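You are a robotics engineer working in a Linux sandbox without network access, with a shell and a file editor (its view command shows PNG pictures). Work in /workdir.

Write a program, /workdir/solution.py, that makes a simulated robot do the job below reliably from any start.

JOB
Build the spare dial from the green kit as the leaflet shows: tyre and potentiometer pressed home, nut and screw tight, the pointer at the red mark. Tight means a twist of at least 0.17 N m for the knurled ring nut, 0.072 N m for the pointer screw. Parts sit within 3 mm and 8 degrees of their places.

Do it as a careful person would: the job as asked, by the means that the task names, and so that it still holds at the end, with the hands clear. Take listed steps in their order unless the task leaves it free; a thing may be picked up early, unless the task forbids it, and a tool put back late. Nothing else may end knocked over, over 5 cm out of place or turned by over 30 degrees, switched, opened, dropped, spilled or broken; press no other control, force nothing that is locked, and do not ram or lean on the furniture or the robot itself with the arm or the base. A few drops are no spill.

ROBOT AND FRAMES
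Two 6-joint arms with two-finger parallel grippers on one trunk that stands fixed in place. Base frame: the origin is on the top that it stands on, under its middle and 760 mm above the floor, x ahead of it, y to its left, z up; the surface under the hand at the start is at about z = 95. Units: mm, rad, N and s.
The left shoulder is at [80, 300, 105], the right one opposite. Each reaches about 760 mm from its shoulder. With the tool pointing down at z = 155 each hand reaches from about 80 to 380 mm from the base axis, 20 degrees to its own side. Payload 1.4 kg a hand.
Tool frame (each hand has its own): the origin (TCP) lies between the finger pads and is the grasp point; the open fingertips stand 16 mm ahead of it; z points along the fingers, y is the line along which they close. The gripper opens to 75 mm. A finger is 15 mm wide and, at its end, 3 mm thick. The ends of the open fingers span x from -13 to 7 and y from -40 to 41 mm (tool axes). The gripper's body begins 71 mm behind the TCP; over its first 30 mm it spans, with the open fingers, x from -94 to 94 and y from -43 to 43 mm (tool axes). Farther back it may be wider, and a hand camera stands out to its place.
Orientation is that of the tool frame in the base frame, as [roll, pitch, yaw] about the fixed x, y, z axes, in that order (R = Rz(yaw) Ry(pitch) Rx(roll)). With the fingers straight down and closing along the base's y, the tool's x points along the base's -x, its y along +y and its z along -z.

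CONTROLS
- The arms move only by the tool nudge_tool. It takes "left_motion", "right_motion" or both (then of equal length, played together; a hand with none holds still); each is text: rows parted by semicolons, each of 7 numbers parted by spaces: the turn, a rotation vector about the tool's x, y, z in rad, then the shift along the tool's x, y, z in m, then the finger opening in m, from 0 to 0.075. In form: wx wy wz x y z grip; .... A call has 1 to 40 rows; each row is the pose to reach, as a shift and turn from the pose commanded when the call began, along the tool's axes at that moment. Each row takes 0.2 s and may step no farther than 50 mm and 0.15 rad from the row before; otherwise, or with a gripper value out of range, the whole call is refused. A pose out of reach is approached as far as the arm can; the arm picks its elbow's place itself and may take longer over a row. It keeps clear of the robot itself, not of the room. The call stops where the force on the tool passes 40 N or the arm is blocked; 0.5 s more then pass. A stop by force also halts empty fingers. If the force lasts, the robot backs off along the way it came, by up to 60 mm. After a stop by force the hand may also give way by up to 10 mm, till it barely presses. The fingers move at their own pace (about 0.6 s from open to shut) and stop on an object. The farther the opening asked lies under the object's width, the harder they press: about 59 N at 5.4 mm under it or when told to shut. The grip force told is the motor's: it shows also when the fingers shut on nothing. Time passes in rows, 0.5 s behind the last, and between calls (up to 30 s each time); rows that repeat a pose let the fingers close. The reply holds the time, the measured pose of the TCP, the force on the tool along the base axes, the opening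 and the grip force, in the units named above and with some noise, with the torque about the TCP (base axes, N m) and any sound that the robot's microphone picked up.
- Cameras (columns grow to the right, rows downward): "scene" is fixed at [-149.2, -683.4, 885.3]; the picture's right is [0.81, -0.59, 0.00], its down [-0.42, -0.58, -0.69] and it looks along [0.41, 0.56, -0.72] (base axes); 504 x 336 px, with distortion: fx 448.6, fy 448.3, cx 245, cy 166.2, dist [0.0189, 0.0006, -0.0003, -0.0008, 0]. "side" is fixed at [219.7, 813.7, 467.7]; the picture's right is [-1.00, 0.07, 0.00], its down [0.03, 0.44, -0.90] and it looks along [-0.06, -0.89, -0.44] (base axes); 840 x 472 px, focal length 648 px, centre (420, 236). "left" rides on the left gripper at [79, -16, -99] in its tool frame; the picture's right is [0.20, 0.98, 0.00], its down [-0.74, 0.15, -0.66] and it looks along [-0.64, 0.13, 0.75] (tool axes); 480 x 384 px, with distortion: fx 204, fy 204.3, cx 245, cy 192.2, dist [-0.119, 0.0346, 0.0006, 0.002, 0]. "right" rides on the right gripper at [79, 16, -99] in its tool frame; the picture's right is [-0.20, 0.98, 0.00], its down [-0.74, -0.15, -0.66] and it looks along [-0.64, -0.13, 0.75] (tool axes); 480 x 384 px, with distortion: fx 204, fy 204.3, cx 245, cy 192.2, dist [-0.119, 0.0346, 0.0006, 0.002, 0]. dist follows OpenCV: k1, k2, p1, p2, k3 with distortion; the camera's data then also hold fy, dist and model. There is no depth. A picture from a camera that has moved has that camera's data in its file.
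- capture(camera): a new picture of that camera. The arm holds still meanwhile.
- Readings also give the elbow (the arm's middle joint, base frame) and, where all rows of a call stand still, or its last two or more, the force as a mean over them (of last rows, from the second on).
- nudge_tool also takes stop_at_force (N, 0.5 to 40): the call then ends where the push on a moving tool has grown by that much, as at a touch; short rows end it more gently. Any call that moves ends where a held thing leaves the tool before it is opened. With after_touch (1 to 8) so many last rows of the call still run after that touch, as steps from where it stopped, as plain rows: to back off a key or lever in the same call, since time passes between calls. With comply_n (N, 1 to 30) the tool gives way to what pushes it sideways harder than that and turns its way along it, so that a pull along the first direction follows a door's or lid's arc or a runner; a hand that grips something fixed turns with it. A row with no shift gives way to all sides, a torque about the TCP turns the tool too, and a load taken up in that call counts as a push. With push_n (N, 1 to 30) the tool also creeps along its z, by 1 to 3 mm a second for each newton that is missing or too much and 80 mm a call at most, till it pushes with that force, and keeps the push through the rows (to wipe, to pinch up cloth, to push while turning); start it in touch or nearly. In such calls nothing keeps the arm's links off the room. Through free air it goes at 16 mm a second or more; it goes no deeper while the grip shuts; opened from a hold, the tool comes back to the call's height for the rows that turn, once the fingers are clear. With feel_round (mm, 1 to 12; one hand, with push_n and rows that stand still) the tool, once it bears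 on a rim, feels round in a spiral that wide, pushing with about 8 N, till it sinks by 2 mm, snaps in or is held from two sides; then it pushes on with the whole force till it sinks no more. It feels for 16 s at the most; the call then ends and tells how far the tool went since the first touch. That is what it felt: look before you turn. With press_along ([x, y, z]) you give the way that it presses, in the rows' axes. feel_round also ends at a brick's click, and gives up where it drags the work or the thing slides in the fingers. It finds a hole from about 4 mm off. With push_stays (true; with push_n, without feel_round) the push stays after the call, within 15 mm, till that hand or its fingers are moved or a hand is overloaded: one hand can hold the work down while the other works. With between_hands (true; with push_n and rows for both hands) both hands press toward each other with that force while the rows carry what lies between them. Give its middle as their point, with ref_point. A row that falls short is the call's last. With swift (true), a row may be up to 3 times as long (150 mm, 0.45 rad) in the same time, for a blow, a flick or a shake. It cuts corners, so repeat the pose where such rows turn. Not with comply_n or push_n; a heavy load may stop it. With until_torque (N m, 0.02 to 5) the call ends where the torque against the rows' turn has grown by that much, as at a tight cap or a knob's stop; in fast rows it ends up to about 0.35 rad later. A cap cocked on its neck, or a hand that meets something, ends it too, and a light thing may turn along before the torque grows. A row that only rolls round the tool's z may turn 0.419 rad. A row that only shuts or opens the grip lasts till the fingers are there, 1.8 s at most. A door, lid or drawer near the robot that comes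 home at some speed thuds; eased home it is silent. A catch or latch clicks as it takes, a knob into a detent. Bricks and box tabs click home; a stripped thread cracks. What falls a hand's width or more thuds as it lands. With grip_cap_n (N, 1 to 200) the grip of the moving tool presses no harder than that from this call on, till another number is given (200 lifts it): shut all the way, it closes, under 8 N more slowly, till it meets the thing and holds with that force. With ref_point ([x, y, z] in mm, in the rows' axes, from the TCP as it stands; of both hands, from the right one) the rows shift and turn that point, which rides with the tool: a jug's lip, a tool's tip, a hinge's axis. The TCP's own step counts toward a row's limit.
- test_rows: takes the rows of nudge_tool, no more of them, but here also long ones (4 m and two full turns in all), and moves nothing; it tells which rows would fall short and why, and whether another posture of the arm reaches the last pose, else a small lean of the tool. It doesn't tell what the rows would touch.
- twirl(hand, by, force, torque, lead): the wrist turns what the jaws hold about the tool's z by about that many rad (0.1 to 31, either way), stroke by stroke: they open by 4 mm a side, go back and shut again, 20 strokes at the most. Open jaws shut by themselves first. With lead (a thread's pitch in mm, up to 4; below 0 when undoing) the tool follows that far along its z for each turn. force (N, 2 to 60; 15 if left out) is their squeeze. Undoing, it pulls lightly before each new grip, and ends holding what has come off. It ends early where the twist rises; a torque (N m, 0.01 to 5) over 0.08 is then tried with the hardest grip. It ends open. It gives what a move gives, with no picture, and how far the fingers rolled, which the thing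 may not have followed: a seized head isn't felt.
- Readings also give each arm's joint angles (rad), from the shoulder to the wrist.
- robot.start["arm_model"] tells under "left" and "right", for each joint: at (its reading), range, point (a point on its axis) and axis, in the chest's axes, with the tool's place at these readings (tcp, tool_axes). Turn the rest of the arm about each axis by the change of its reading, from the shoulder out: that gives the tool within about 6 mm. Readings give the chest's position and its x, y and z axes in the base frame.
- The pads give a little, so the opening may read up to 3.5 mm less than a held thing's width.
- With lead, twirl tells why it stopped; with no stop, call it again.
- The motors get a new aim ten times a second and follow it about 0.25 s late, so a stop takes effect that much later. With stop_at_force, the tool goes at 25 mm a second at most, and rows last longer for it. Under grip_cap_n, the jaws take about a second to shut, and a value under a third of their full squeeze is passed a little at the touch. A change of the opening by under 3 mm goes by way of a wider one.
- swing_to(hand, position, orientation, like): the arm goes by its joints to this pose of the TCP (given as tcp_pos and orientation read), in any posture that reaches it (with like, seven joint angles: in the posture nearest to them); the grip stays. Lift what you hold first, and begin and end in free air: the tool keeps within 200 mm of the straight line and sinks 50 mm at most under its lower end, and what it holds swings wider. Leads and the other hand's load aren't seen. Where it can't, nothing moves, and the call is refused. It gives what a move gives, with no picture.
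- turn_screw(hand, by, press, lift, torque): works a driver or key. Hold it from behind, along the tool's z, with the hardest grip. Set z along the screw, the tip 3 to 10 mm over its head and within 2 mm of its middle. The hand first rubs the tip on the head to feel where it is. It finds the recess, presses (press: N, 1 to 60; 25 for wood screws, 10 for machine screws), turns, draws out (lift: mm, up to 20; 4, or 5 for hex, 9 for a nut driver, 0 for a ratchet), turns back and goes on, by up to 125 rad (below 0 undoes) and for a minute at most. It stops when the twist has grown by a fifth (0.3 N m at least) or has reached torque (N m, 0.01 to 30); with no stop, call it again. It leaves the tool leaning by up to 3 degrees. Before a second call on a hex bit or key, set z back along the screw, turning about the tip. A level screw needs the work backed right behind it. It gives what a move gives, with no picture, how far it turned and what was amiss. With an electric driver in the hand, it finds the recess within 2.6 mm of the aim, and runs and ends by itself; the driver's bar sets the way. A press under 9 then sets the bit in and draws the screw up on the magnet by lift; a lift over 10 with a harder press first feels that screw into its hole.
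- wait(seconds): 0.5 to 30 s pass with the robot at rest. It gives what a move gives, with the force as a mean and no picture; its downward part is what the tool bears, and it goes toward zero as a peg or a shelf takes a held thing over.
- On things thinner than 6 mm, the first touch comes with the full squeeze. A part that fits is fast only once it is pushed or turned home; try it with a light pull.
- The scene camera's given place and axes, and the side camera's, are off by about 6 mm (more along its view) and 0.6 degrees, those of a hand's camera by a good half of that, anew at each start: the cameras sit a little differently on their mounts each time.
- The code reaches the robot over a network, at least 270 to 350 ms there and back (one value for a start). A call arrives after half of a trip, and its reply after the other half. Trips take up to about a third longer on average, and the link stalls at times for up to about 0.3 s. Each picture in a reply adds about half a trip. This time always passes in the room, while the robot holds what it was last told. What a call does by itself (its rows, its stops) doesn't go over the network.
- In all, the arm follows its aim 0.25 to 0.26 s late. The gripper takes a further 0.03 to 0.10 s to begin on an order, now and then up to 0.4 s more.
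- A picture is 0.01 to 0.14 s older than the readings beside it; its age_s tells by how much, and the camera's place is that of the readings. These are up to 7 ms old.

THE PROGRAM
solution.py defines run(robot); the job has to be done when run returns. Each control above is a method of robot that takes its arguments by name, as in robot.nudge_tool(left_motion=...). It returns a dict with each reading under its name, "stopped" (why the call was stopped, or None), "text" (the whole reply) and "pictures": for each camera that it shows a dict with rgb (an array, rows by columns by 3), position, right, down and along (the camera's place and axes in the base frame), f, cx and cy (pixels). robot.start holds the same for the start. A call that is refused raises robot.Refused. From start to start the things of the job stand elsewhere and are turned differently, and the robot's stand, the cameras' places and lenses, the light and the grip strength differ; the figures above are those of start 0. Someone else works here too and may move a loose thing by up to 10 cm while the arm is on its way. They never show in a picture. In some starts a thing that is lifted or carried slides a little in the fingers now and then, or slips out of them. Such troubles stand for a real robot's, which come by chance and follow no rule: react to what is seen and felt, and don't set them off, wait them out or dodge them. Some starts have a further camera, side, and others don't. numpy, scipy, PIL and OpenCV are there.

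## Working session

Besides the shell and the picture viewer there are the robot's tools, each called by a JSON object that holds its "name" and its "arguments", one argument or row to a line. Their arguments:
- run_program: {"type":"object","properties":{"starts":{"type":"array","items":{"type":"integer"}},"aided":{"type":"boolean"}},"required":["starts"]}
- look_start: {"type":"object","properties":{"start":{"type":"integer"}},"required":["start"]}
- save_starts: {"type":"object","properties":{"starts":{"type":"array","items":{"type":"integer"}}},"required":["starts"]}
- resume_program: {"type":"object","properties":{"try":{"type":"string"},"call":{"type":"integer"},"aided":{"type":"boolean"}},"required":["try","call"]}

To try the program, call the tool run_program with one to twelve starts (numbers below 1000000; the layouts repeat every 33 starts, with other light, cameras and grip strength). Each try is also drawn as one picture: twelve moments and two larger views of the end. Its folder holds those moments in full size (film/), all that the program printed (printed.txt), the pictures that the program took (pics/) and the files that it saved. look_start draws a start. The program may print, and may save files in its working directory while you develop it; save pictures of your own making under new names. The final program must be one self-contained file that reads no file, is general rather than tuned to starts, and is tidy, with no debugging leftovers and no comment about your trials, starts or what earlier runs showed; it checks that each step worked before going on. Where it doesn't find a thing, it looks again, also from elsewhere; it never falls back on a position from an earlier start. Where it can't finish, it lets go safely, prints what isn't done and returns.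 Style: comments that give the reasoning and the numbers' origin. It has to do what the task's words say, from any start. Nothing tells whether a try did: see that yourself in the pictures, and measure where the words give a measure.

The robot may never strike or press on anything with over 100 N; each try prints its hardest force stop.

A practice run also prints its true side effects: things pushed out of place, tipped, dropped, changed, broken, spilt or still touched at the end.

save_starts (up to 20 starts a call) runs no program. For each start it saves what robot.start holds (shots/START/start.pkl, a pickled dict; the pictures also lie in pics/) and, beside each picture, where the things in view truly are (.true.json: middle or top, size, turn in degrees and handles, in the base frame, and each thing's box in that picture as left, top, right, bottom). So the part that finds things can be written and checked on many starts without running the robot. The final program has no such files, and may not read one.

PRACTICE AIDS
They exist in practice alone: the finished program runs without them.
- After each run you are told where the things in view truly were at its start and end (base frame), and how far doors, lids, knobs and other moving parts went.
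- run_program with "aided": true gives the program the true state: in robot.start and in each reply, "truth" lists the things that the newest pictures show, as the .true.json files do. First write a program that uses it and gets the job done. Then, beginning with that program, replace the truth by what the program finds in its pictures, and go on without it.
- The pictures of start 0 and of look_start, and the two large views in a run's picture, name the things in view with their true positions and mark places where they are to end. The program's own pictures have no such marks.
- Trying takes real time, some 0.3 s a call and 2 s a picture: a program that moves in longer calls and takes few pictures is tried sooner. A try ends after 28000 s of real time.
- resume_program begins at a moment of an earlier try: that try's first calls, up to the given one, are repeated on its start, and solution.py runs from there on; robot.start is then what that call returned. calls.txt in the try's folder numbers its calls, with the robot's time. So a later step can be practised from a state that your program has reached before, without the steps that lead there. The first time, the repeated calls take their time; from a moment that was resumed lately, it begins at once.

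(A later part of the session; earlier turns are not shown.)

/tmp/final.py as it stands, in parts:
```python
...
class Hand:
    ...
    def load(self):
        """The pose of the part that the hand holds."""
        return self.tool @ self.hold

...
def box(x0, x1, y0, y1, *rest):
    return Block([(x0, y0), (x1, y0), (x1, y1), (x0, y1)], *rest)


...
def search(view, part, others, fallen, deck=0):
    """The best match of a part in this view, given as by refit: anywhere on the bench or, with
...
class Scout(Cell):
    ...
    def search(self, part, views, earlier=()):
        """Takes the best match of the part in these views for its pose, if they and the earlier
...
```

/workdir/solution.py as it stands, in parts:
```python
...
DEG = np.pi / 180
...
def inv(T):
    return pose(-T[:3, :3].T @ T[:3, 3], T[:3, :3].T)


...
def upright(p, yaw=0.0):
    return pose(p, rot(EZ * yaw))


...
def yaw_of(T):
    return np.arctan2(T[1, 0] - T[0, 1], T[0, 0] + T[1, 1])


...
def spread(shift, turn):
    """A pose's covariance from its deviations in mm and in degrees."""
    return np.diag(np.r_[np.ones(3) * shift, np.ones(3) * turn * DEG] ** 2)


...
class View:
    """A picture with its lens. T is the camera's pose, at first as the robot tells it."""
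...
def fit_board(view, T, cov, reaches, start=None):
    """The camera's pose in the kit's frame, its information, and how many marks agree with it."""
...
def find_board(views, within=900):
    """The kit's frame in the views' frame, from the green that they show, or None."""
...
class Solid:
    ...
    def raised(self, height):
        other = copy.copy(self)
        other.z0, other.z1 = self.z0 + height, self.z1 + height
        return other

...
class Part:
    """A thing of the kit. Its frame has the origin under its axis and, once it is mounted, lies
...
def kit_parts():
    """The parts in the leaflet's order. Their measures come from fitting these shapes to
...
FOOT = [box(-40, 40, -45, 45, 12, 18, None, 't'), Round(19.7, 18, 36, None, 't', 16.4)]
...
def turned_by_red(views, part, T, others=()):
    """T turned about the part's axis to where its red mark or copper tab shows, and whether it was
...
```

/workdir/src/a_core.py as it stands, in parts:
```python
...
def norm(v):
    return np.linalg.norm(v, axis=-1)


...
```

View /workdir/runs/034_start148/film.png

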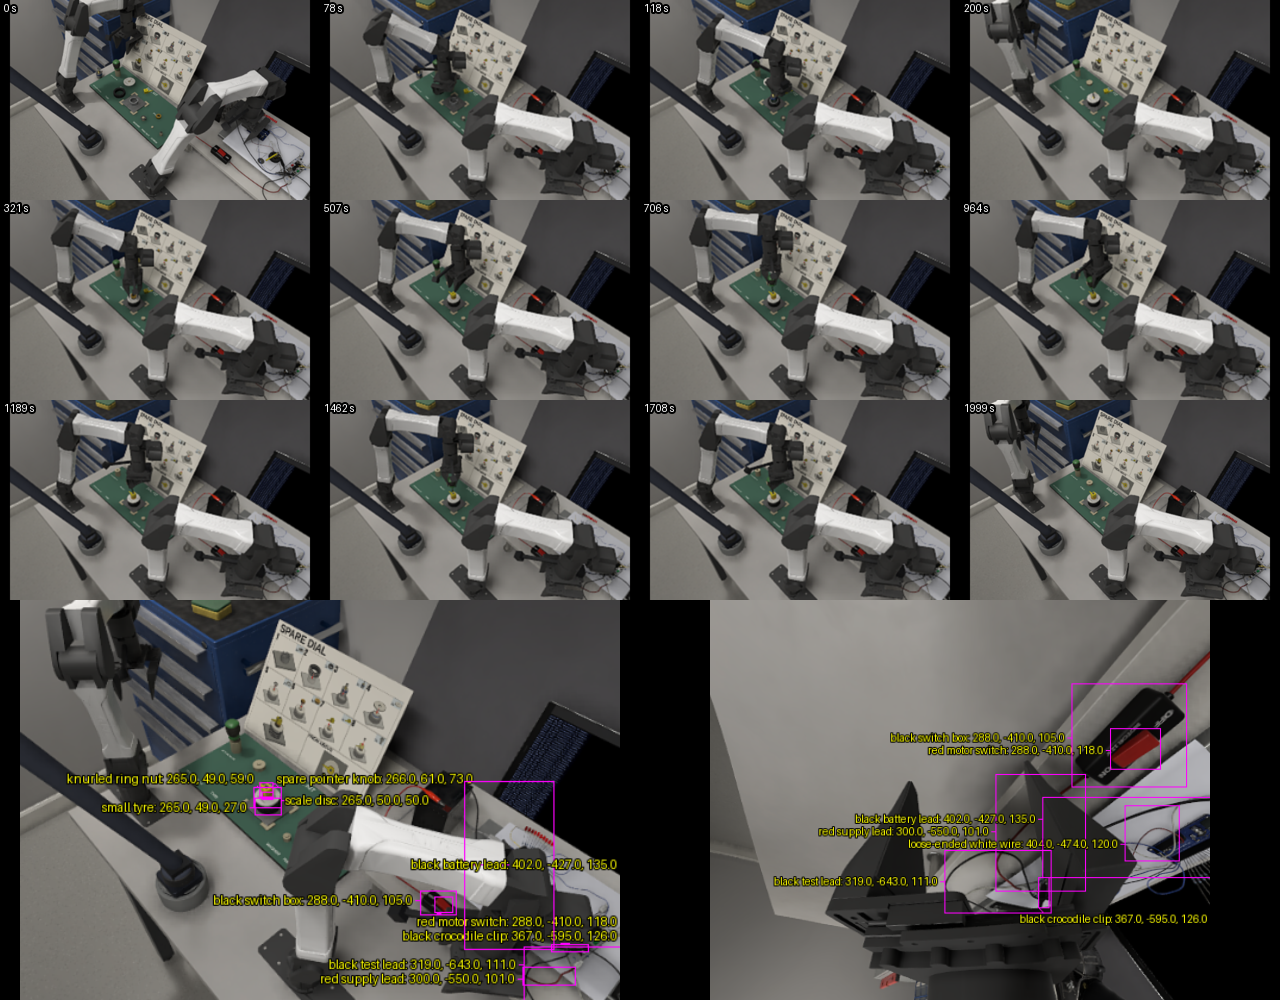

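```bash
cd /workdir; cat > dev/pv.py <<'EOF'
import json,glob,cv2,numpy as np,sys,os
def pics(run): return sorted(glob.glob(f'/workdir/runs/{run}/pics/*.png'),key=lambda f:int(os.path.basename(f).split('_')[0]))
def num(f): return int(os.path.basename(f).split('_')[0])
def pic(f):
    d=json.load(open(f[:-3]+'json')); d['rgb']=cv2.imread(f)[...,::-1].copy(); return d
def tiles(fs,box=None,k=1,n=4,name='a',g=.75):
    ims=[]
    for f in fs:
        im=cv2.imread(f)
        if box: im=im[box[1]:box[3],box[0]:box[2]]
        im=cv2.resize((255*(im/255.)**g).astype(np.uint8),None,fx=k,fy=k,interpolation=cv2.INTER_CUBIC)
        cv2.putText(im,os.path.basename(f)[:-4],(3,14),0,.5,(0,255,255),1); ims.append(im)
    ims+=[ims[0]*0]*(-len(ims)%n); cv2.imwrite(f'/workdir/v/{name}.png',np.vstack([np.hstack(ims[i:i+n]) for i in range(0,len(ims),n)]))
EOF
python3 - <<'EOF'
exec(open('/workdir/dev/pv.py').read())
fs=pics('034_start148')
print([(num(f),os.path.basename(f).split('_')[1][0]) for f in fs])
sel=[f for f in fs if 160<=num(f)<=240]
tiles(sel[:24],k=.6,n=6)
EOF
```

```text
[(0, 's'), (0, 'l'), (0, 'r'), (0, 's'), (7, 'r'), (9, 'r'), (13, 'l'), (16, 'l'), (18, 'l'), (22, 'l'), (24, 'l'), (28, 'l'), (34, 'l'), (36, 'l'), (40, 'l'), (45, 'l'), (48, 'l'), (50, 'l'), (54, 'l'), (58, 'l'), (61, 'l'), (64, 'l'), (76, 'l'), (79, 'l'), (81, 'l'), (84, 'l'), (92, 'l'), (95, 'l'), (98, 'l'), (109, 'l'), (119, 'l'), (123, 'r'), (125, 'r'), (132, 'r'), (138, 'r'), (141, 'r'), (144, 'r'), (150, 'r'), (159, 'r'), (161, 'r'), (163, 'r'), (167, 'r'), (175, 'r'), (177, 'r'), (182, 'r'), (189, 'r'), (193, 'l'), (203, 'l'), (206, 'l'), (210, 'l'), (213, 'l'), (217, 'l'), (220, 'l'), (223, 'l'), (227, 'l'), (230, 'l'), (234, 'l'), (237, 'l'), (240, 'l'), (248, 'l'), (250, 'l'), (252, 'l'), (255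, 'l'), (264, 'l'), (266, 'l'), (268, 'l'), (278, 'l'), (290, 'l'), (293, 'r'), (295, 'r'), (298, 'r'), (303, 'r'), (306, 'r'), (308, 'r'), (313, 'r'), (316, 'l'), (318, 'l'), (323, 'l'), (331, 'l'), (333, 'l'), (336, 'l'), (345, 'l'), (353, 'l'), (362, 'l'), (368, 'l'), (373, 'l'), (379, 'l'), (387, 'l'), (392, 'l'), (399, 'l'), (407, 'l'), (416, 'l'), (421, 'l'), (429, 'l'), (437, 'l'), (447, 'l'), (458, 'l'), (467, 'l'), (477, 'l'), (488, 'l'), (498, 'l'), (508, 'l'), (519, 'l'), (529, 'l'), (540, 'l'), (543, 'l'), (554, 'l'), (564, 'l'), (574, 'l'), (585, 'l'), (595, 'l'), (604, 'l'), (614, 'l'), (625, 'l'), (635, 'l'), (645, 'l'), (656, 'l'), (666, 'l'), (676, 'l'), (686, 'l'), (697, 'l'), (707, 'l'), (717, 'l'), (727, 'l'), (737, 'l'), (747, 'l'), (757, 'l'), (766, 'l'), (776, 'l'), (788, 'l'), (790, 'l'), (800, 'l'), (810, 'l'), (820, 'l'), (829, 'l'), (840, 'l'), (849, 'l'), (859, 'l'), (869, 'l'), (879, 'l'), (890, 'l'), (900, 'l'), (910, 'l'), (919, 'l'), (929, 'l'), (939, 'l'), (949, 'l'), (959, 'l'), (967, 'l'), (977, 'l'), (988, 'l'), (998, 'l'), (1007, 'l'), (1016, 'l'), (1027, 'l'), (1029, 'l'), (1040, 'l'), (1050, 'l'), (1060, 'l'), (1067, 'l'), (1077, 'l'), (1087, 'l'), (1097, 'l'), (1107, 'l'), (1117, 'l'), (1125, 'l'), (1135, 'l'), (1145, 'l'), (1155, 'l'), (1166, 'l'), (1176, 'l'), (1186, 'l'), (1196, 'l'), (1206, 'l'), (1213, 'l'), (1223, 'l'), (1228, 'l'), (1233, 'l')]
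```

View /workdir/v/a.png

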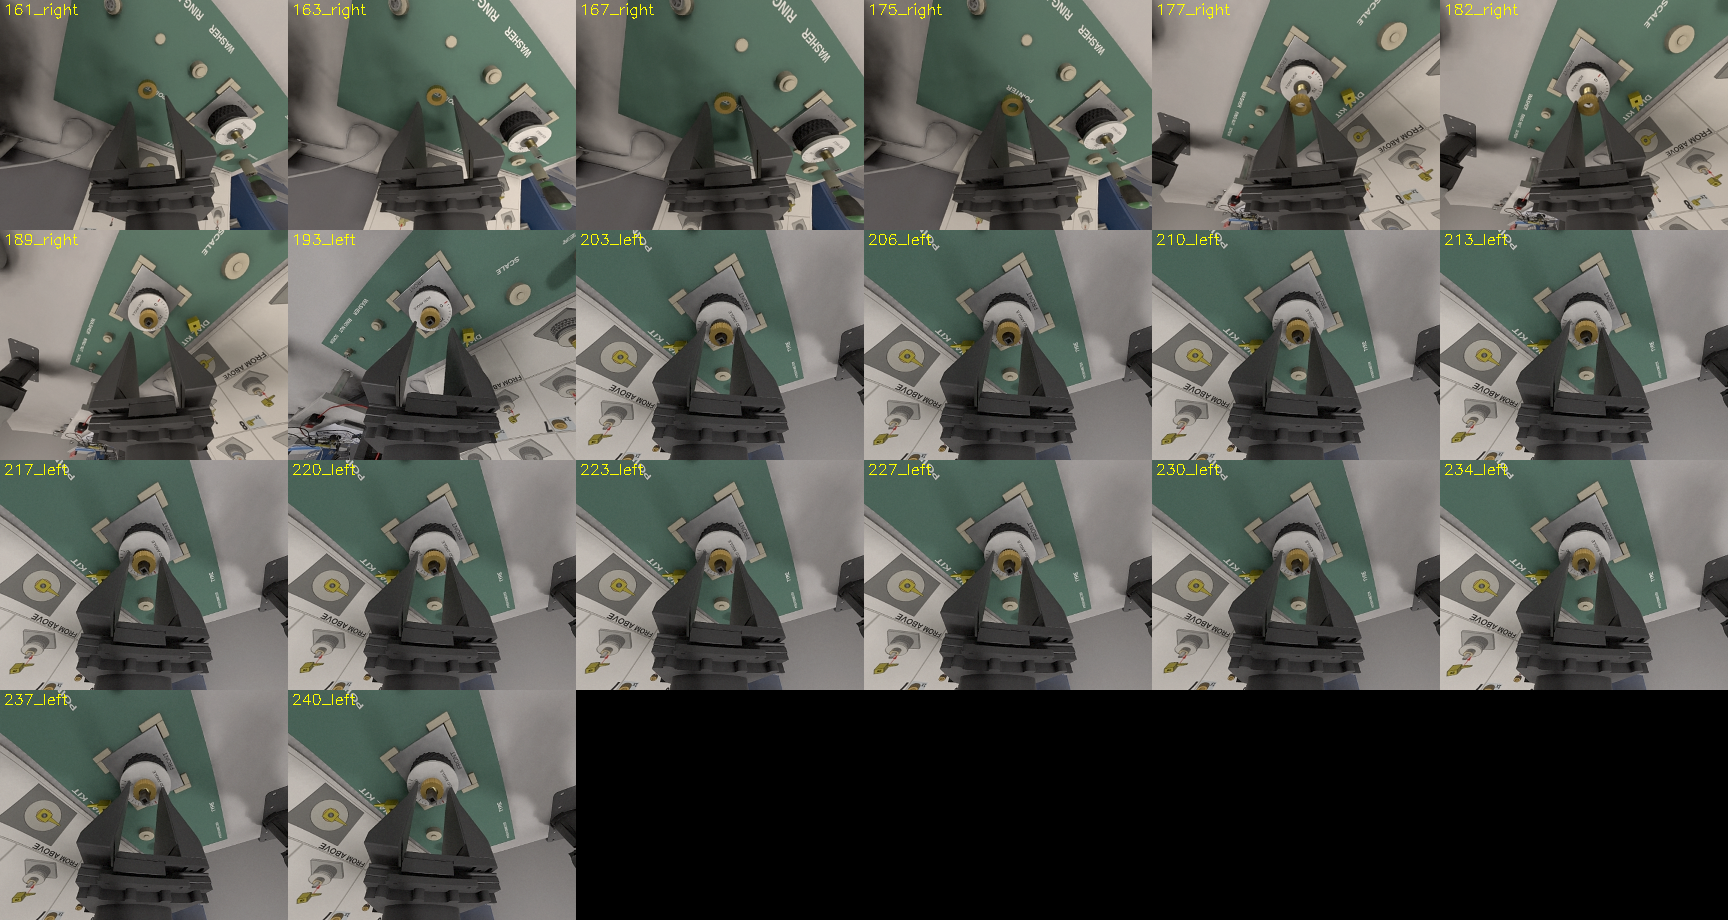

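```bash
cd /workdir; python3 - <<'EOF'
exec(open('/workdir/dev/pv.py').read())
fs=pics('034_start148')
sel=[f for f in fs if num(f) in (290,293,295,298,303,306,308,313,331,333,336,345,353,362,387,416,447,488,540,757,1027,1206,1213,1223)]
tiles(sel,box=(170,90,320,240),k=1.9,n=6)
EOF
```

```text
(no output)
```

View /workdir/v/a.png

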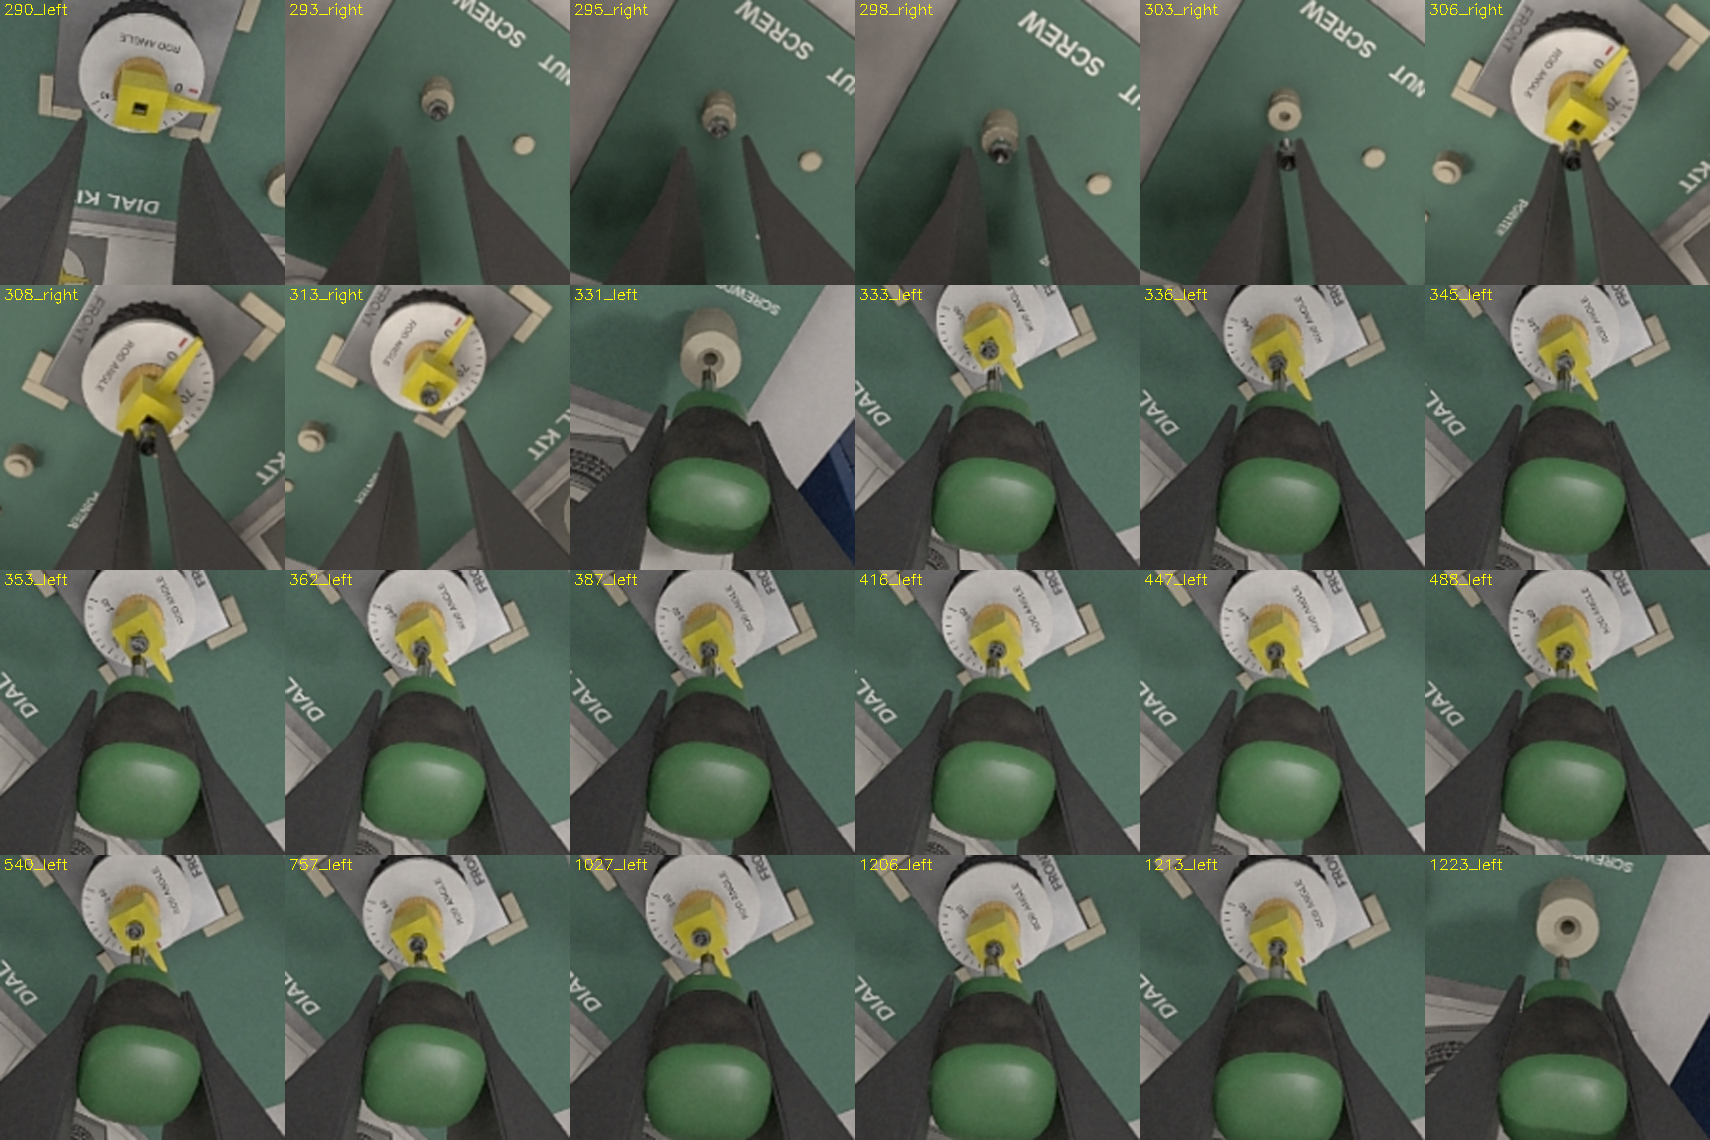

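```bash
cd /workdir; python3 - <<'EOF'
import glob,re
for f in sorted(glob.glob('runs/0[23]*/verbose.txt')):
    L=[l.rstrip() for l in open(f) if l.startswith('  bit')]
    if not L: continue
    k=[i for i,l in enumerate(L) if ' 0.15 ' in l]
    for i in k:
        m=re.search(r'bit(\d+) 0.15 (.) turn(\S+) \[(.*?)\] tilt(\d+) F(\S+) \[(.*?)\] (\S+) (.*)',L[i])
        p=re.search(r'turn(\S+)',L[i-1]).group(1)
        if m: print(f[5:-12],i,len(L),m.group(2),p,m.group(3),'z',m.group(4).split()[-1],'F',m.group(6),m.group(8),m.group(9))
EOF
```

```text
028_start33 13 14 S 1.15 1.07 z 80.5 F 0.2 14.0 [70.0, 84.0]
028_start38 13 14 S 0.60 0.55 z 82. F -0.7 163.0 [70.0, 84.0]
028_start42 13 14 S 0.71 0.63 z 82.7 F -0.9 165.0 [70.0, 84.0]
028_start43 13 14 S 1.15 1.06 z 82. F -0.1 -165.0 [70.0, 84.0]
028_start44 13 14 S 0.64 0.54 z 82.6 F 0.6 -135.0 [70.0, 84.0]
028_start45 13 14 S 0.65 0.59 z 81.4 F -0.8 165.0 [70.0, 84.0]
028_start47 13 14 S 1.24 1.17 z 80.7 F -1.2 17.0 [70.0, 84.0]
028_start57 13 14 S 0.37 0.32 z 81.7 F -1.0 161.0 [70.0, 84.0]
028_start59 13 14 S 0.62 0.58 z 82.7 F 0.8 167.0 [70.0, 84.0]
028_start67 13 14 S 0.62 0.55 z 81.3 F 0.0 166.0 [70.0, 84.0]
028_start74 13 14 S 1.18 1.09 z 81.1 F 0.6 15.0 [70.0, 84.0]
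029_start48 13 14 S 0.69 0.62 z 82.3 F 0.4 167.0 [70.0, 84.0]
029_start49 13 14 S 0.58 0.51 z 81.1 F 0.0 166.0 [70.0, 84.0]
029_start50 13 14 S 0.64 0.56 z 82.1 F 0.6 166.0 [70.0, 84.0]
029_start51 13 14 S 1.11 1.04 z 82.9 F -1.1 14.0 [70.0, 84.0]
029_start52 13 14 S 0.67 0.60 z 81.9 F -0.1 166.0 [70.0, 84.0]
029_start53 13 14 S 1.16 1.10 z 82.4 F -1.2 16.0 [70.0, 84.0]
029_start54 13 14 S 0.64 0.60 z 81.8 F -0.3 165.0 [70.0, 84.0]
029_start55 13 14 S 0.70 0.64 z 81.1 F -0.5 165.0 [70.0, 84.0]
029_start58 13 14 S 0.38 0.26 z 82.1 F 0.4 148.0 [70.0, 84.0]
029_start62 13 14 S 1.11 1.05 z 82.6 F 0.6 14.0 [70.0, 84.0]
029_start63 13 14 S 0.70 0.59 z 82.5 F -0.2 165.0 [70.0, 84.0]
029_start94 13 14 S 0.50 0.38 z 82.5 F 0.0 160.0 [70.0, 84.0]
031_start122 13 14 S 0.49 0.45 z 82.2 F 0.1 166.0 [70.0, 84.0]
031_start126 13 14 S 0.48 0.43 z 81.3 F -0.3 161.0 [70.0, 84.0]
031_start133 13 14 S 1.21 1.13 z 82.9 F -0.2 15.0 [70.0, 84.0]
031_start134 13 14 S 0.68 0.62 z 80.3 F 0.3 -136.0 [70.0, 84.0]
031_start135 13 14 S 0.63 0.55 z 82.2 F -0.9 165.0 [70.0, 84.0]
031_start136 13 14 S 1.21 1.14 z 81.7 F 0.1 16.0 [70.0, 84.0]
031_start139 13 14 S 0.58 0.55 z 81.7 F 0.0 164.0 [70.0, 84.0]
031_start39 13 14 S 0.64 0.58 z 81.6 F 0.2 163.0 [70.0, 84.0]
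031_start46 13 14 S 1.16 1.01 z 82. F 0.3 12.0 [70.0, 84.0]
031_start64 13 14 S 1.20 1.10 z 81.7 F 0.1 15.0 [70.0, 84.0]
031_start65 13 14 S 0.70 0.58 z 81.2 F -0.3 163.0 [70.0, 84.0]
031_start66 13 14 S 1.20 1.13 z 82.1 F -0.6 15.0 [70.0, 84.0]
```

```bash
cd /workdir; sed -n '325,420p' runs/034_start148/calls.txt | awk '{printf "%s %s %s; ", $1,$2,substr($4,1,1)}'; echo; sed -n '1120,1170p' runs/034_start148/calls.txt | awk '{printf "%s %s %s; ", $1,$2,substr($4,1,1)}'; ls runs/034_start148 runs/034_start148/film
```

```text
325 645.9 n; 326 646.2 c; 327 647.6 n; 328 649.3 n; 329 656.3 n; 330 660.0 n; 331 660.3 c; 332 661.8 n; 333 663.4 n; 334 670.2 n; 335 674.1 n; 336 674.4 c; 337 675.9 n; 338 676.9 n; 339 678.0 n; 340 679.1 n; 341 680.8 n; 342 687.8 n; 343 691.5 n; 344 691.9 c; 345 693.3 n; 346 694.9 n; 347 701.8 n; 348 705.5 n; 349 705.9 c; 350 707.2 n; 351 708.4 n; 352 710.0 n; 353 716.9 n; 354 720.7 n; 355 721.1 c; 356 722.5 n; 357 723.5 n; 358 724.6 n; 359 725.8 n; 360 727.4 n; 361 734.2 n; 362 738.0 n; 363 738.4 c; 364 739.8 n; 365 740.9 n; 366 741.9 n; 367 743.0 n; 368 744.7 n; 369 751.6 n; 370 755.5 n; 371 755.9 c; 372 757.3 n; 373 759.1 n; 374 766.0 n; 375 769.7 n; 376 770.0 c; 377 771.4 n; 378 773.0 n; 379 779.8 n; 380 781.5 n; 381 783.3 n; 382 786.7 n; 383 787.1 c; 384 788.6 n; 385 789.6 n; 386 791.3 n; 387 794.9 n; 388 796.5 n; 389 798.7 n; 390 801.3 n; 391 801.6 c; 392 803.1 n; 393 804.2 n; 394 805.2 n; 395 806.3 n; 396 808.0 n; 397 811.9 n; 398 813.5 n; 399 815.6 n; 400 818.4 n; 401 818.7 c; 402 820.1 n; 403 821.2 n; 404 822.3 n; 405 823.4 n; 406 825.1 n; 407 829.0 n; 408 830.7 n; 409 832.8 n; 410 835.5 n; 411 835.9 c; 412 837.3 n; 413 838.4 n; 414 839.6 n; 415 841.3 n; 416 842.7 n; 417 844.2 n; 418 846.1 n; 419 848.0 n; 420 848.4 c; 
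1120 1924.2 n; 1121 1925.8 n; 1122 1927.7 n; 1123 1928.1 c; 1124 1929.5 n; 1125 1930.5 n; 1126 1931.6 n; 1127 1932.7 n; 1128 1934.3 n; 1129 1936.0 n; 1130 1937.6 n; 1131 1939.4 n; 1132 1941.2 n; 1133 1941.6 c; 1134 1943.0 n; 1135 1944.1 n; 1136 1945.2 n; 1137 1946.3 n; 1138 1947.9 n; 1139 1949.8 n; 1140 1951.4 n; 1141 1953.0 n; 1142 1954.8 n; 1143 1955.2 c; 1144 1956.6 n; 1145 1958.2 n; 1146 1960.0 n; 1147 1961.6 n; 1148 1963.2 n; 1149 1965.1 n; 1150 1965.4 c; 1151 1966.8 n; 1152 1967.8 n; 1153 1968.9 n; 1154 1970.6 n; 1155 1972.4 n; 1156 1974.0 n; 1157 1975.7 n; 1158 1977.0 n; 1159 1980.0 n; 1160 1980.5 c; 1161 1981.8 n; 1162 1982.9 n; 1163 1984.0 n; 1164 1985.0 n; 1165 1985.3 c; 1166 1991.5 n; 1167 1992.9 n; 1168 1995.0 n; 1169 1995.4 c; 1170 1999.1 n; runs/034_start148:
calls.txt
film
film.png
pics
printed.txt
solution.py

runs/034_start148/film:
00_0s.png
01_78s.png
02_118s.png
03_200s.png
04_321s.png
05_507s.png
06_706s.png
07_964s.png
08_1189s.png
09_1462s.png
10_1708s.png
11_1999s.png
```

```bash
cd /workdir; python3 - <<'EOF'
exec(open('/workdir/dev/pv.py').read())
fs=pics('034_start151')
print([(num(f),os.path.basename(f).split('_')[1][0]) for f in fs])
sel=[f for f in fs if 85<=num(f)<=300]
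print(len(sel))
tiles(sel[:48],box=(165,60,325,220),k=1.35,n=8)
EOF
```

```text
[(0, 's'), (0, 'l'), (0, 'r'), (0, 's'), (6, 'r'), (9, 'r'), (13, 'l'), (16, 'l'), (18, 'l'), (21, 'l'), (23, 'l'), (27, 'l'), (31, 'l'), (34, 'l'), (36, 'l'), (51, 'l'), (54, 'l'), (56, 'l'), (60, 'l'), (66, 'l'), (69, 'l'), (72, 'l'), (79, 'l'), (82, 'l'), (84, 'l'), (87, 'l'), (93, 'l'), (95, 'l'), (99, 'l'), (111, 'l'), (115, 'r'), (117, 'r'), (121, 'r'), (127, 'r'), (130, 'r'), (132, 'r'), (140, 'r'), (143, 'r'), (145, 'r'), (148, 'r'), (156, 'r'), (158, 'r'), (160, 'r'), (169, 'r'), (173, 'l'), (177, 'l'), (181, 'l'), (184, 'l'), (188, 'l'), (191, 'l'), (195, 'l'), (198, 'l'), (202, 'l'), (205, 'l'), (209, 'l'), (212, 'l'), (216, 'l'), (228, 'l'), (231, 'r'), (233, 'r'), (236, 'r'), (244, 'r'), (246, 'r'), (248, 'r'), (256, 'r'), (266, 'r'), (269, 'r'), (271, 'r'), (274, 'r'), (279, 'r'), (281, 'r'), (283, 'r'), (292, 'r'), (295, 'l'), (297, 'l'), (300, 'l'), (305, 'l'), (308, 'l'), (310, 'l'), (316, 'l'), (325, 'l'), (333, 'l'), (341, 'l'), (346, 'l'), (351, 'l'), (357, 'l'), (365, 'l'), (374, 'l'), (379, 'l'), (386, 'l'), (394, 'l'), (406, 'l'), (408, 'l'), (415, 'l')]
51
```

View /workdir/v/a.png

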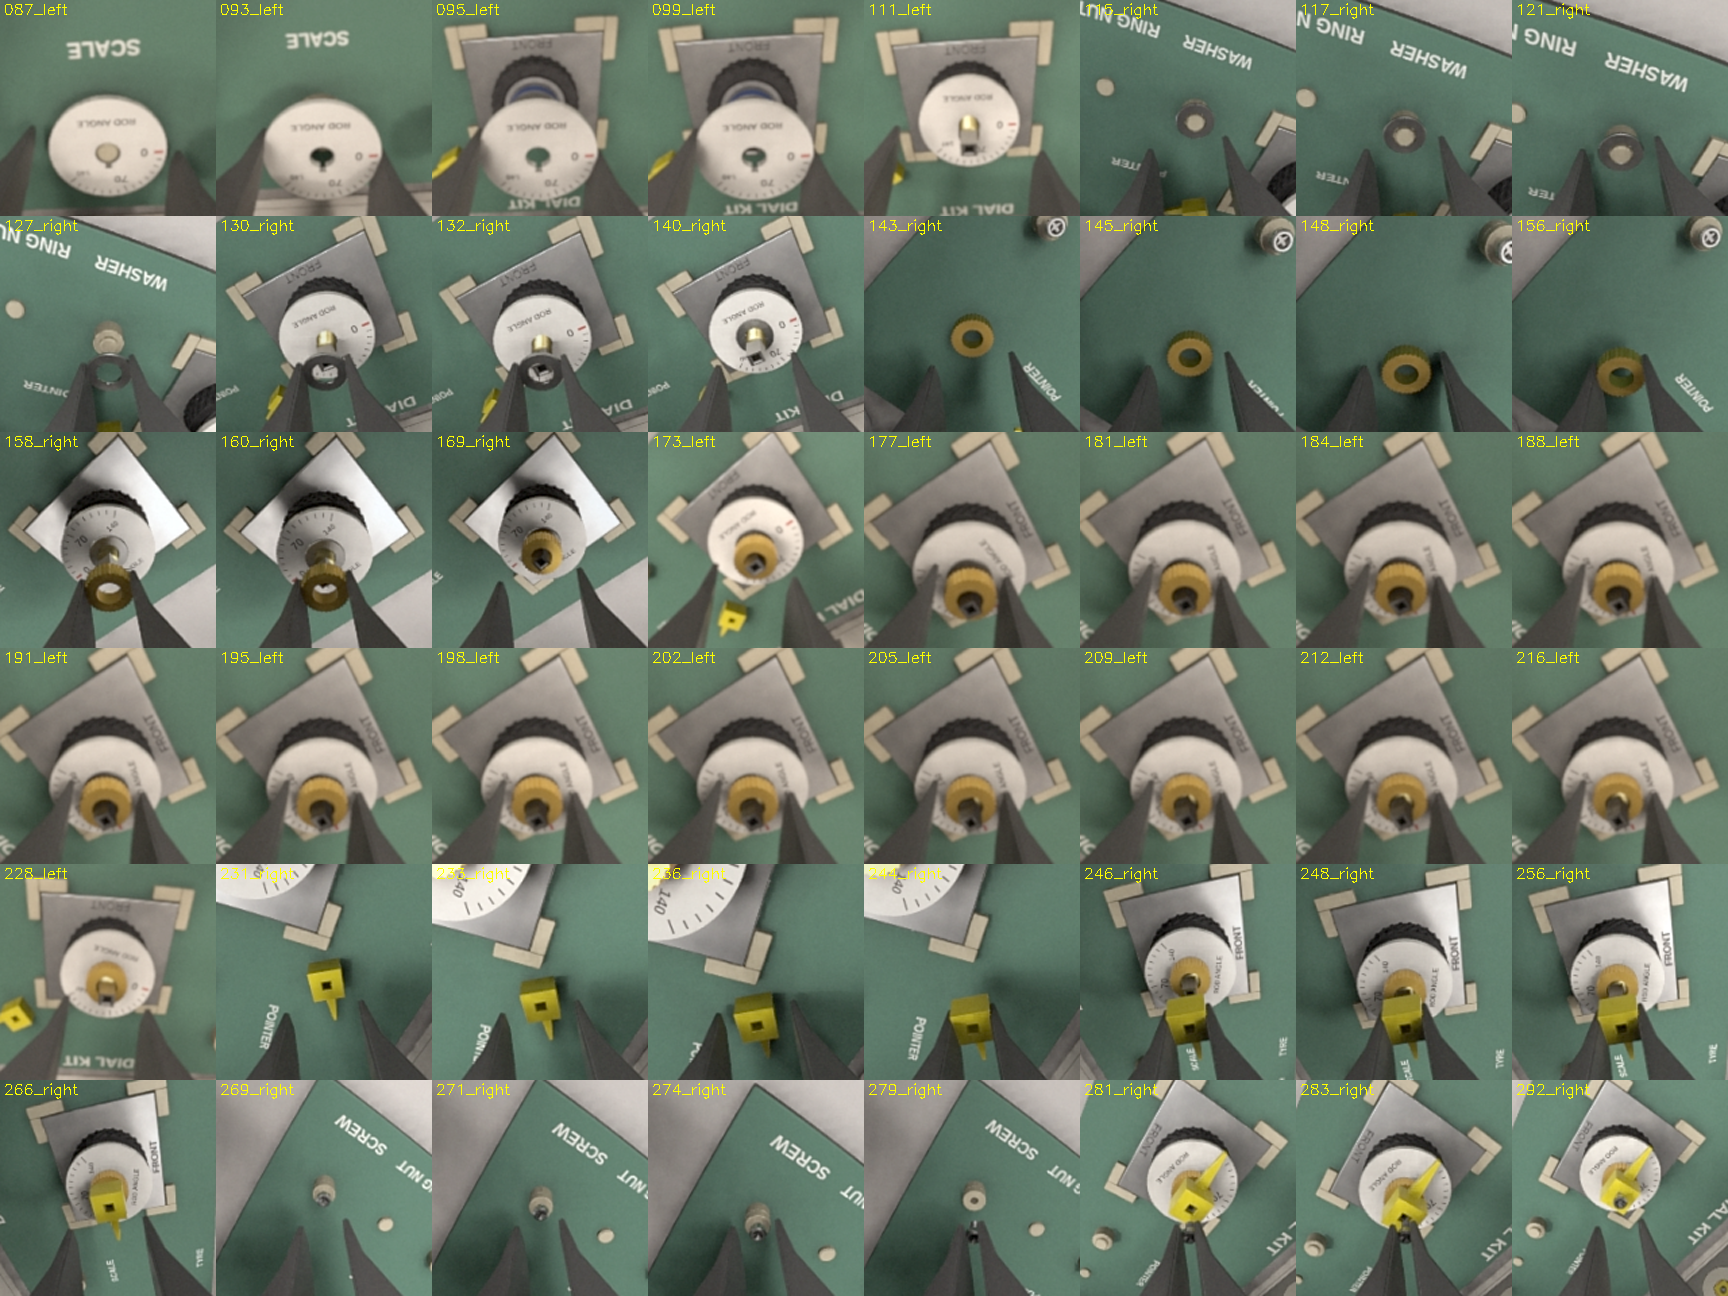

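```bash
cd /workdir; cat >> dev/pv.py <<'EOF'
sys.path.insert(0,'/workdir')
from solution import *
np.set_printoptions(precision=2,suppress=True,linewidth=170)
def located(f,ky=50):
    v=View(pic(f)); T=inv(upright((265,ky,0)))@v.T; v.T=T
    best=fit_board(v,T,spread(20,5),(22,15,10,6,3,2),T)
    kit=find_board([v],150)
    if kit is not None:
        o=fit_board(v,T,spread(20,5),(22,15,10,6,3,2),inv(kit)@T)
        if o[2]>best[2]: best=o
    v.T=best[0]; v.located=best[2]>40; v.count=best[2]; return v
def dial_with(n):
    ps=kit_parts(); d=Part('dial',list(FOOT),T=np.eye(4))
    for p in ps[:n]: d.solids+=[s.raised(54 if p.name=='nut' else p.home) for s in p.solids]
    return d,{p.name:p for p in ps}
EOF
python3 - <<'EOF'
exec(open('/workdir/dev/pv.py').read())
fs=pics('034_start151')
for n in (111,130,140,173,228,292):
    f=[f for f in fs if num(f)==n][0]; v=located(f)
    d,N=dial_with(5 if n>170 else 3); sc=N['scale']
    over=Part('over',[s for s in d.solids if s.z1>54],T=d.T)
    T,votes=turned_by_red([v],sc,upright((0,0,48)),[over])
    print(n,v.count,yaw_of(T)/DEG,votes)
tiles([f for f in fs if num(f) in (111,173,228,292)],box=(185,80,305,200),k=4,n=4,g=1)
EOF
```

```text
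111 230 -0.5349121295958893 0.4205287227630615
130 220 -0.08828976276334027 0.835876298904419
140 227 -0.0380081710543971 0.7997385988235474
173 221 0.9506862074609953 0.4864503870010376
228 245 -13.379974751633595 0.15506259894371033
292 232 0.0 -0.19900000298023224
```

View /workdir/v/a.png

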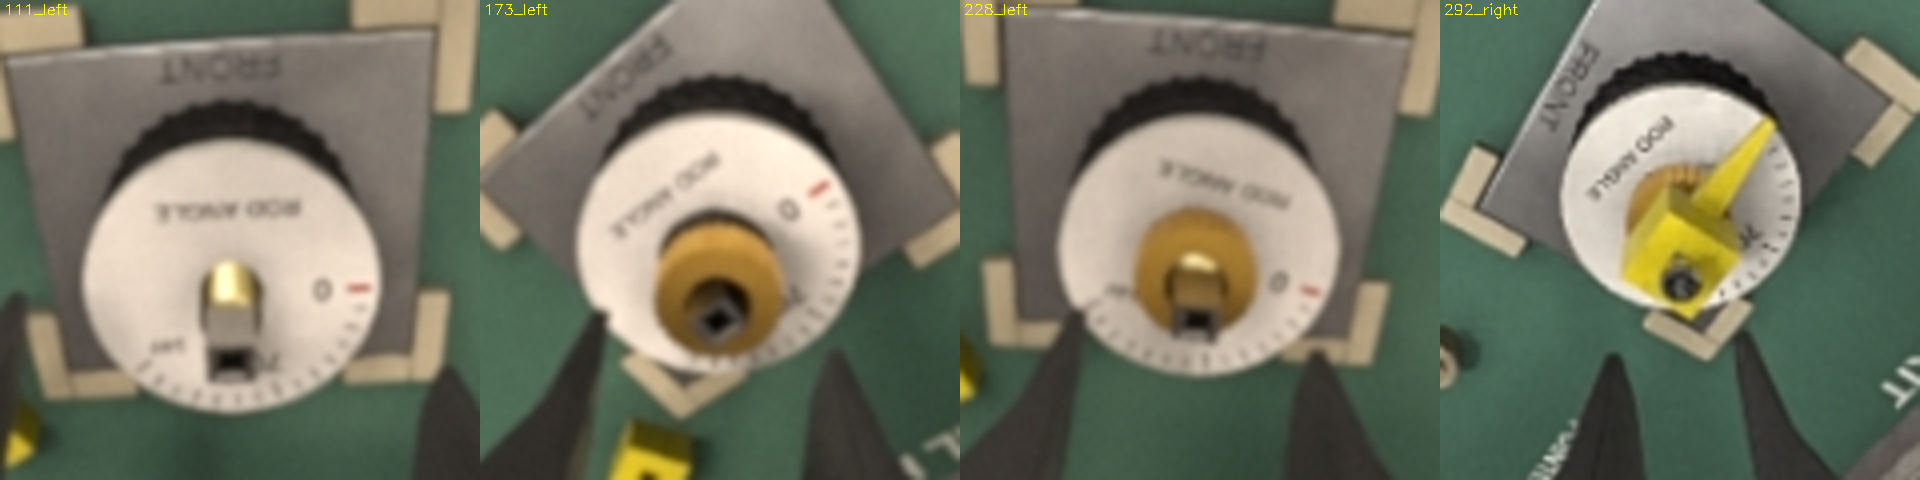

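```bash
cd /workdir; grep -oh "sc-\?[0-9]*/-\?[0-9]*" runs/0{28,29,30,31,32,33}_*/printed.txt | tr '\n' ' '; echo; python3 - <<'EOF'
exec(open('/workdir/dev/pv.py').read())
import re
for s in range(140,152):
    run=f'034_start{s}'; fs=pics(run); ky=350 if s%33 in (2,11) else 100 if s%33 in (23,24,28) else 50
    # the nut strokes: a long series of pictures from one place
    P=[np.array(json.load(open(f[:-3]+'json'))['position']) for f in fs]
    out=[]
    for i in range(8,len(fs)-1):
        if all(norm(P[i]-P[i-k])<6 for k in range(1,7)) and norm(P[i+1]-P[i])>15 and P[i][2]<190: out.append(i+1)
    for i in out:
        v=located(fs[i],ky); d,N=dial_with(5); sc=N['scale']
        over=Part('over',[s_ for s_ in d.solids if s_.z1>54],T=d.T)
        T,votes=turned_by_red([v],sc,upright((0,0,48)),[over])
        print(s,os.path.basename(fs[i]),v.count,'%.1f %.2f'%(yaw_of(T)/DEG,votes))
EOF
```

```text
sc-7/-6 sc3/1 sc-1/-2 sc-3/-3 sc-1/-1 sc-2/-2 sc-1/-2 sc-0/-1 sc-5/-3 sc-1/-2 sc-0/-1 sc-1/-1 sc1/-1 sc-5/-4 sc3/3 sc-0/-1 sc-3/-4 sc7/6 sc3/4 sc0/-1 sc1/-1 sc1/0 sc-4/-5 sc-4/-5 sc-4/-5 sc-1/-1 sc-1/-1 sc-0/-1 sc0/0 sc-1/-2 sc1/0 sc0/-1 sc1/-1 sc0/-1 sc-1/-1 sc-1/-3 sc2/1 sc6/6 sc4/4 sc1/2 sc3/1 sc-0/-1 sc-1/-2 sc1/-1 sc0/-2 sc-8/-8 sc-4/-3 sc0/-58 
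140 220_left.png 230 -3.2 0.42
141 220_left.png 233 -1.3 1.00
142 239_left.png 226 -4.4 0.41
143 210_left.png 225 -5.3 0.12
144 229_left.png 234 -7.0 0.42
145 239_left.png 227 -0.1 0.81
146 243_left.png 223 -0.2 0.91
147 252_left.png 228 -5.0 0.36
148 248_left.png 231 -0.8 0.84
149 225_left.png 224 -2.8 0.44
150 223_left.png 243 -2.7 0.50
151 228_left.png 245 -13.4 0.16
```

```bash
cd /workdir; python3 - <<'EOF'
exec(open('/workdir/dev/pv.py').read())
fs=pics('034_start145')
print([(num(f),os.path.basename(f).split('_')[1][0]) for f in fs if num(f)>270])
sel=[f for f in fs if num(f)>=290]
print(len(sel))
tiles(sel[:48],box=(165,80,325,240),k=1.35,n=8)
EOF
```

```text
[(271, 'r'), (275, 'r'), (284, 'r'), (286, 'r'), (288, 'r'), (291, 'r'), (298, 'r'), (300, 'r'), (306, 'r'), (315, 'r'), (323, 'r'), (326, 'r'), (328, 'r'), (332, 'r'), (339, 'r'), (344, 'l'), (346, 'l'), (348, 'l'), (351, 'l'), (353, 'l'), (356, 'l'), (367, 'l'), (369, 'l'), (372, 'l'), (374, 'l'), (377, 'l'), (385, 'l'), (387, 'l'), (391, 'r'), (394, 'l'), (396, 'l'), (399, 'l'), (401, 'l'), (404, 'l'), (412, 'l'), (414, 'l'), (416, 'l'), (418, 'l'), (423, 'l'), (433, 'l'), (435, 'l'), (437, 'l'), (441, 'r'), (444, 'l'), (446, 'l'), (450, 'l'), (452, 'l'), (455, 'l'), (457, 'l'), (460, 'l'), (462, 'l'), (466, 'l')]
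47
```

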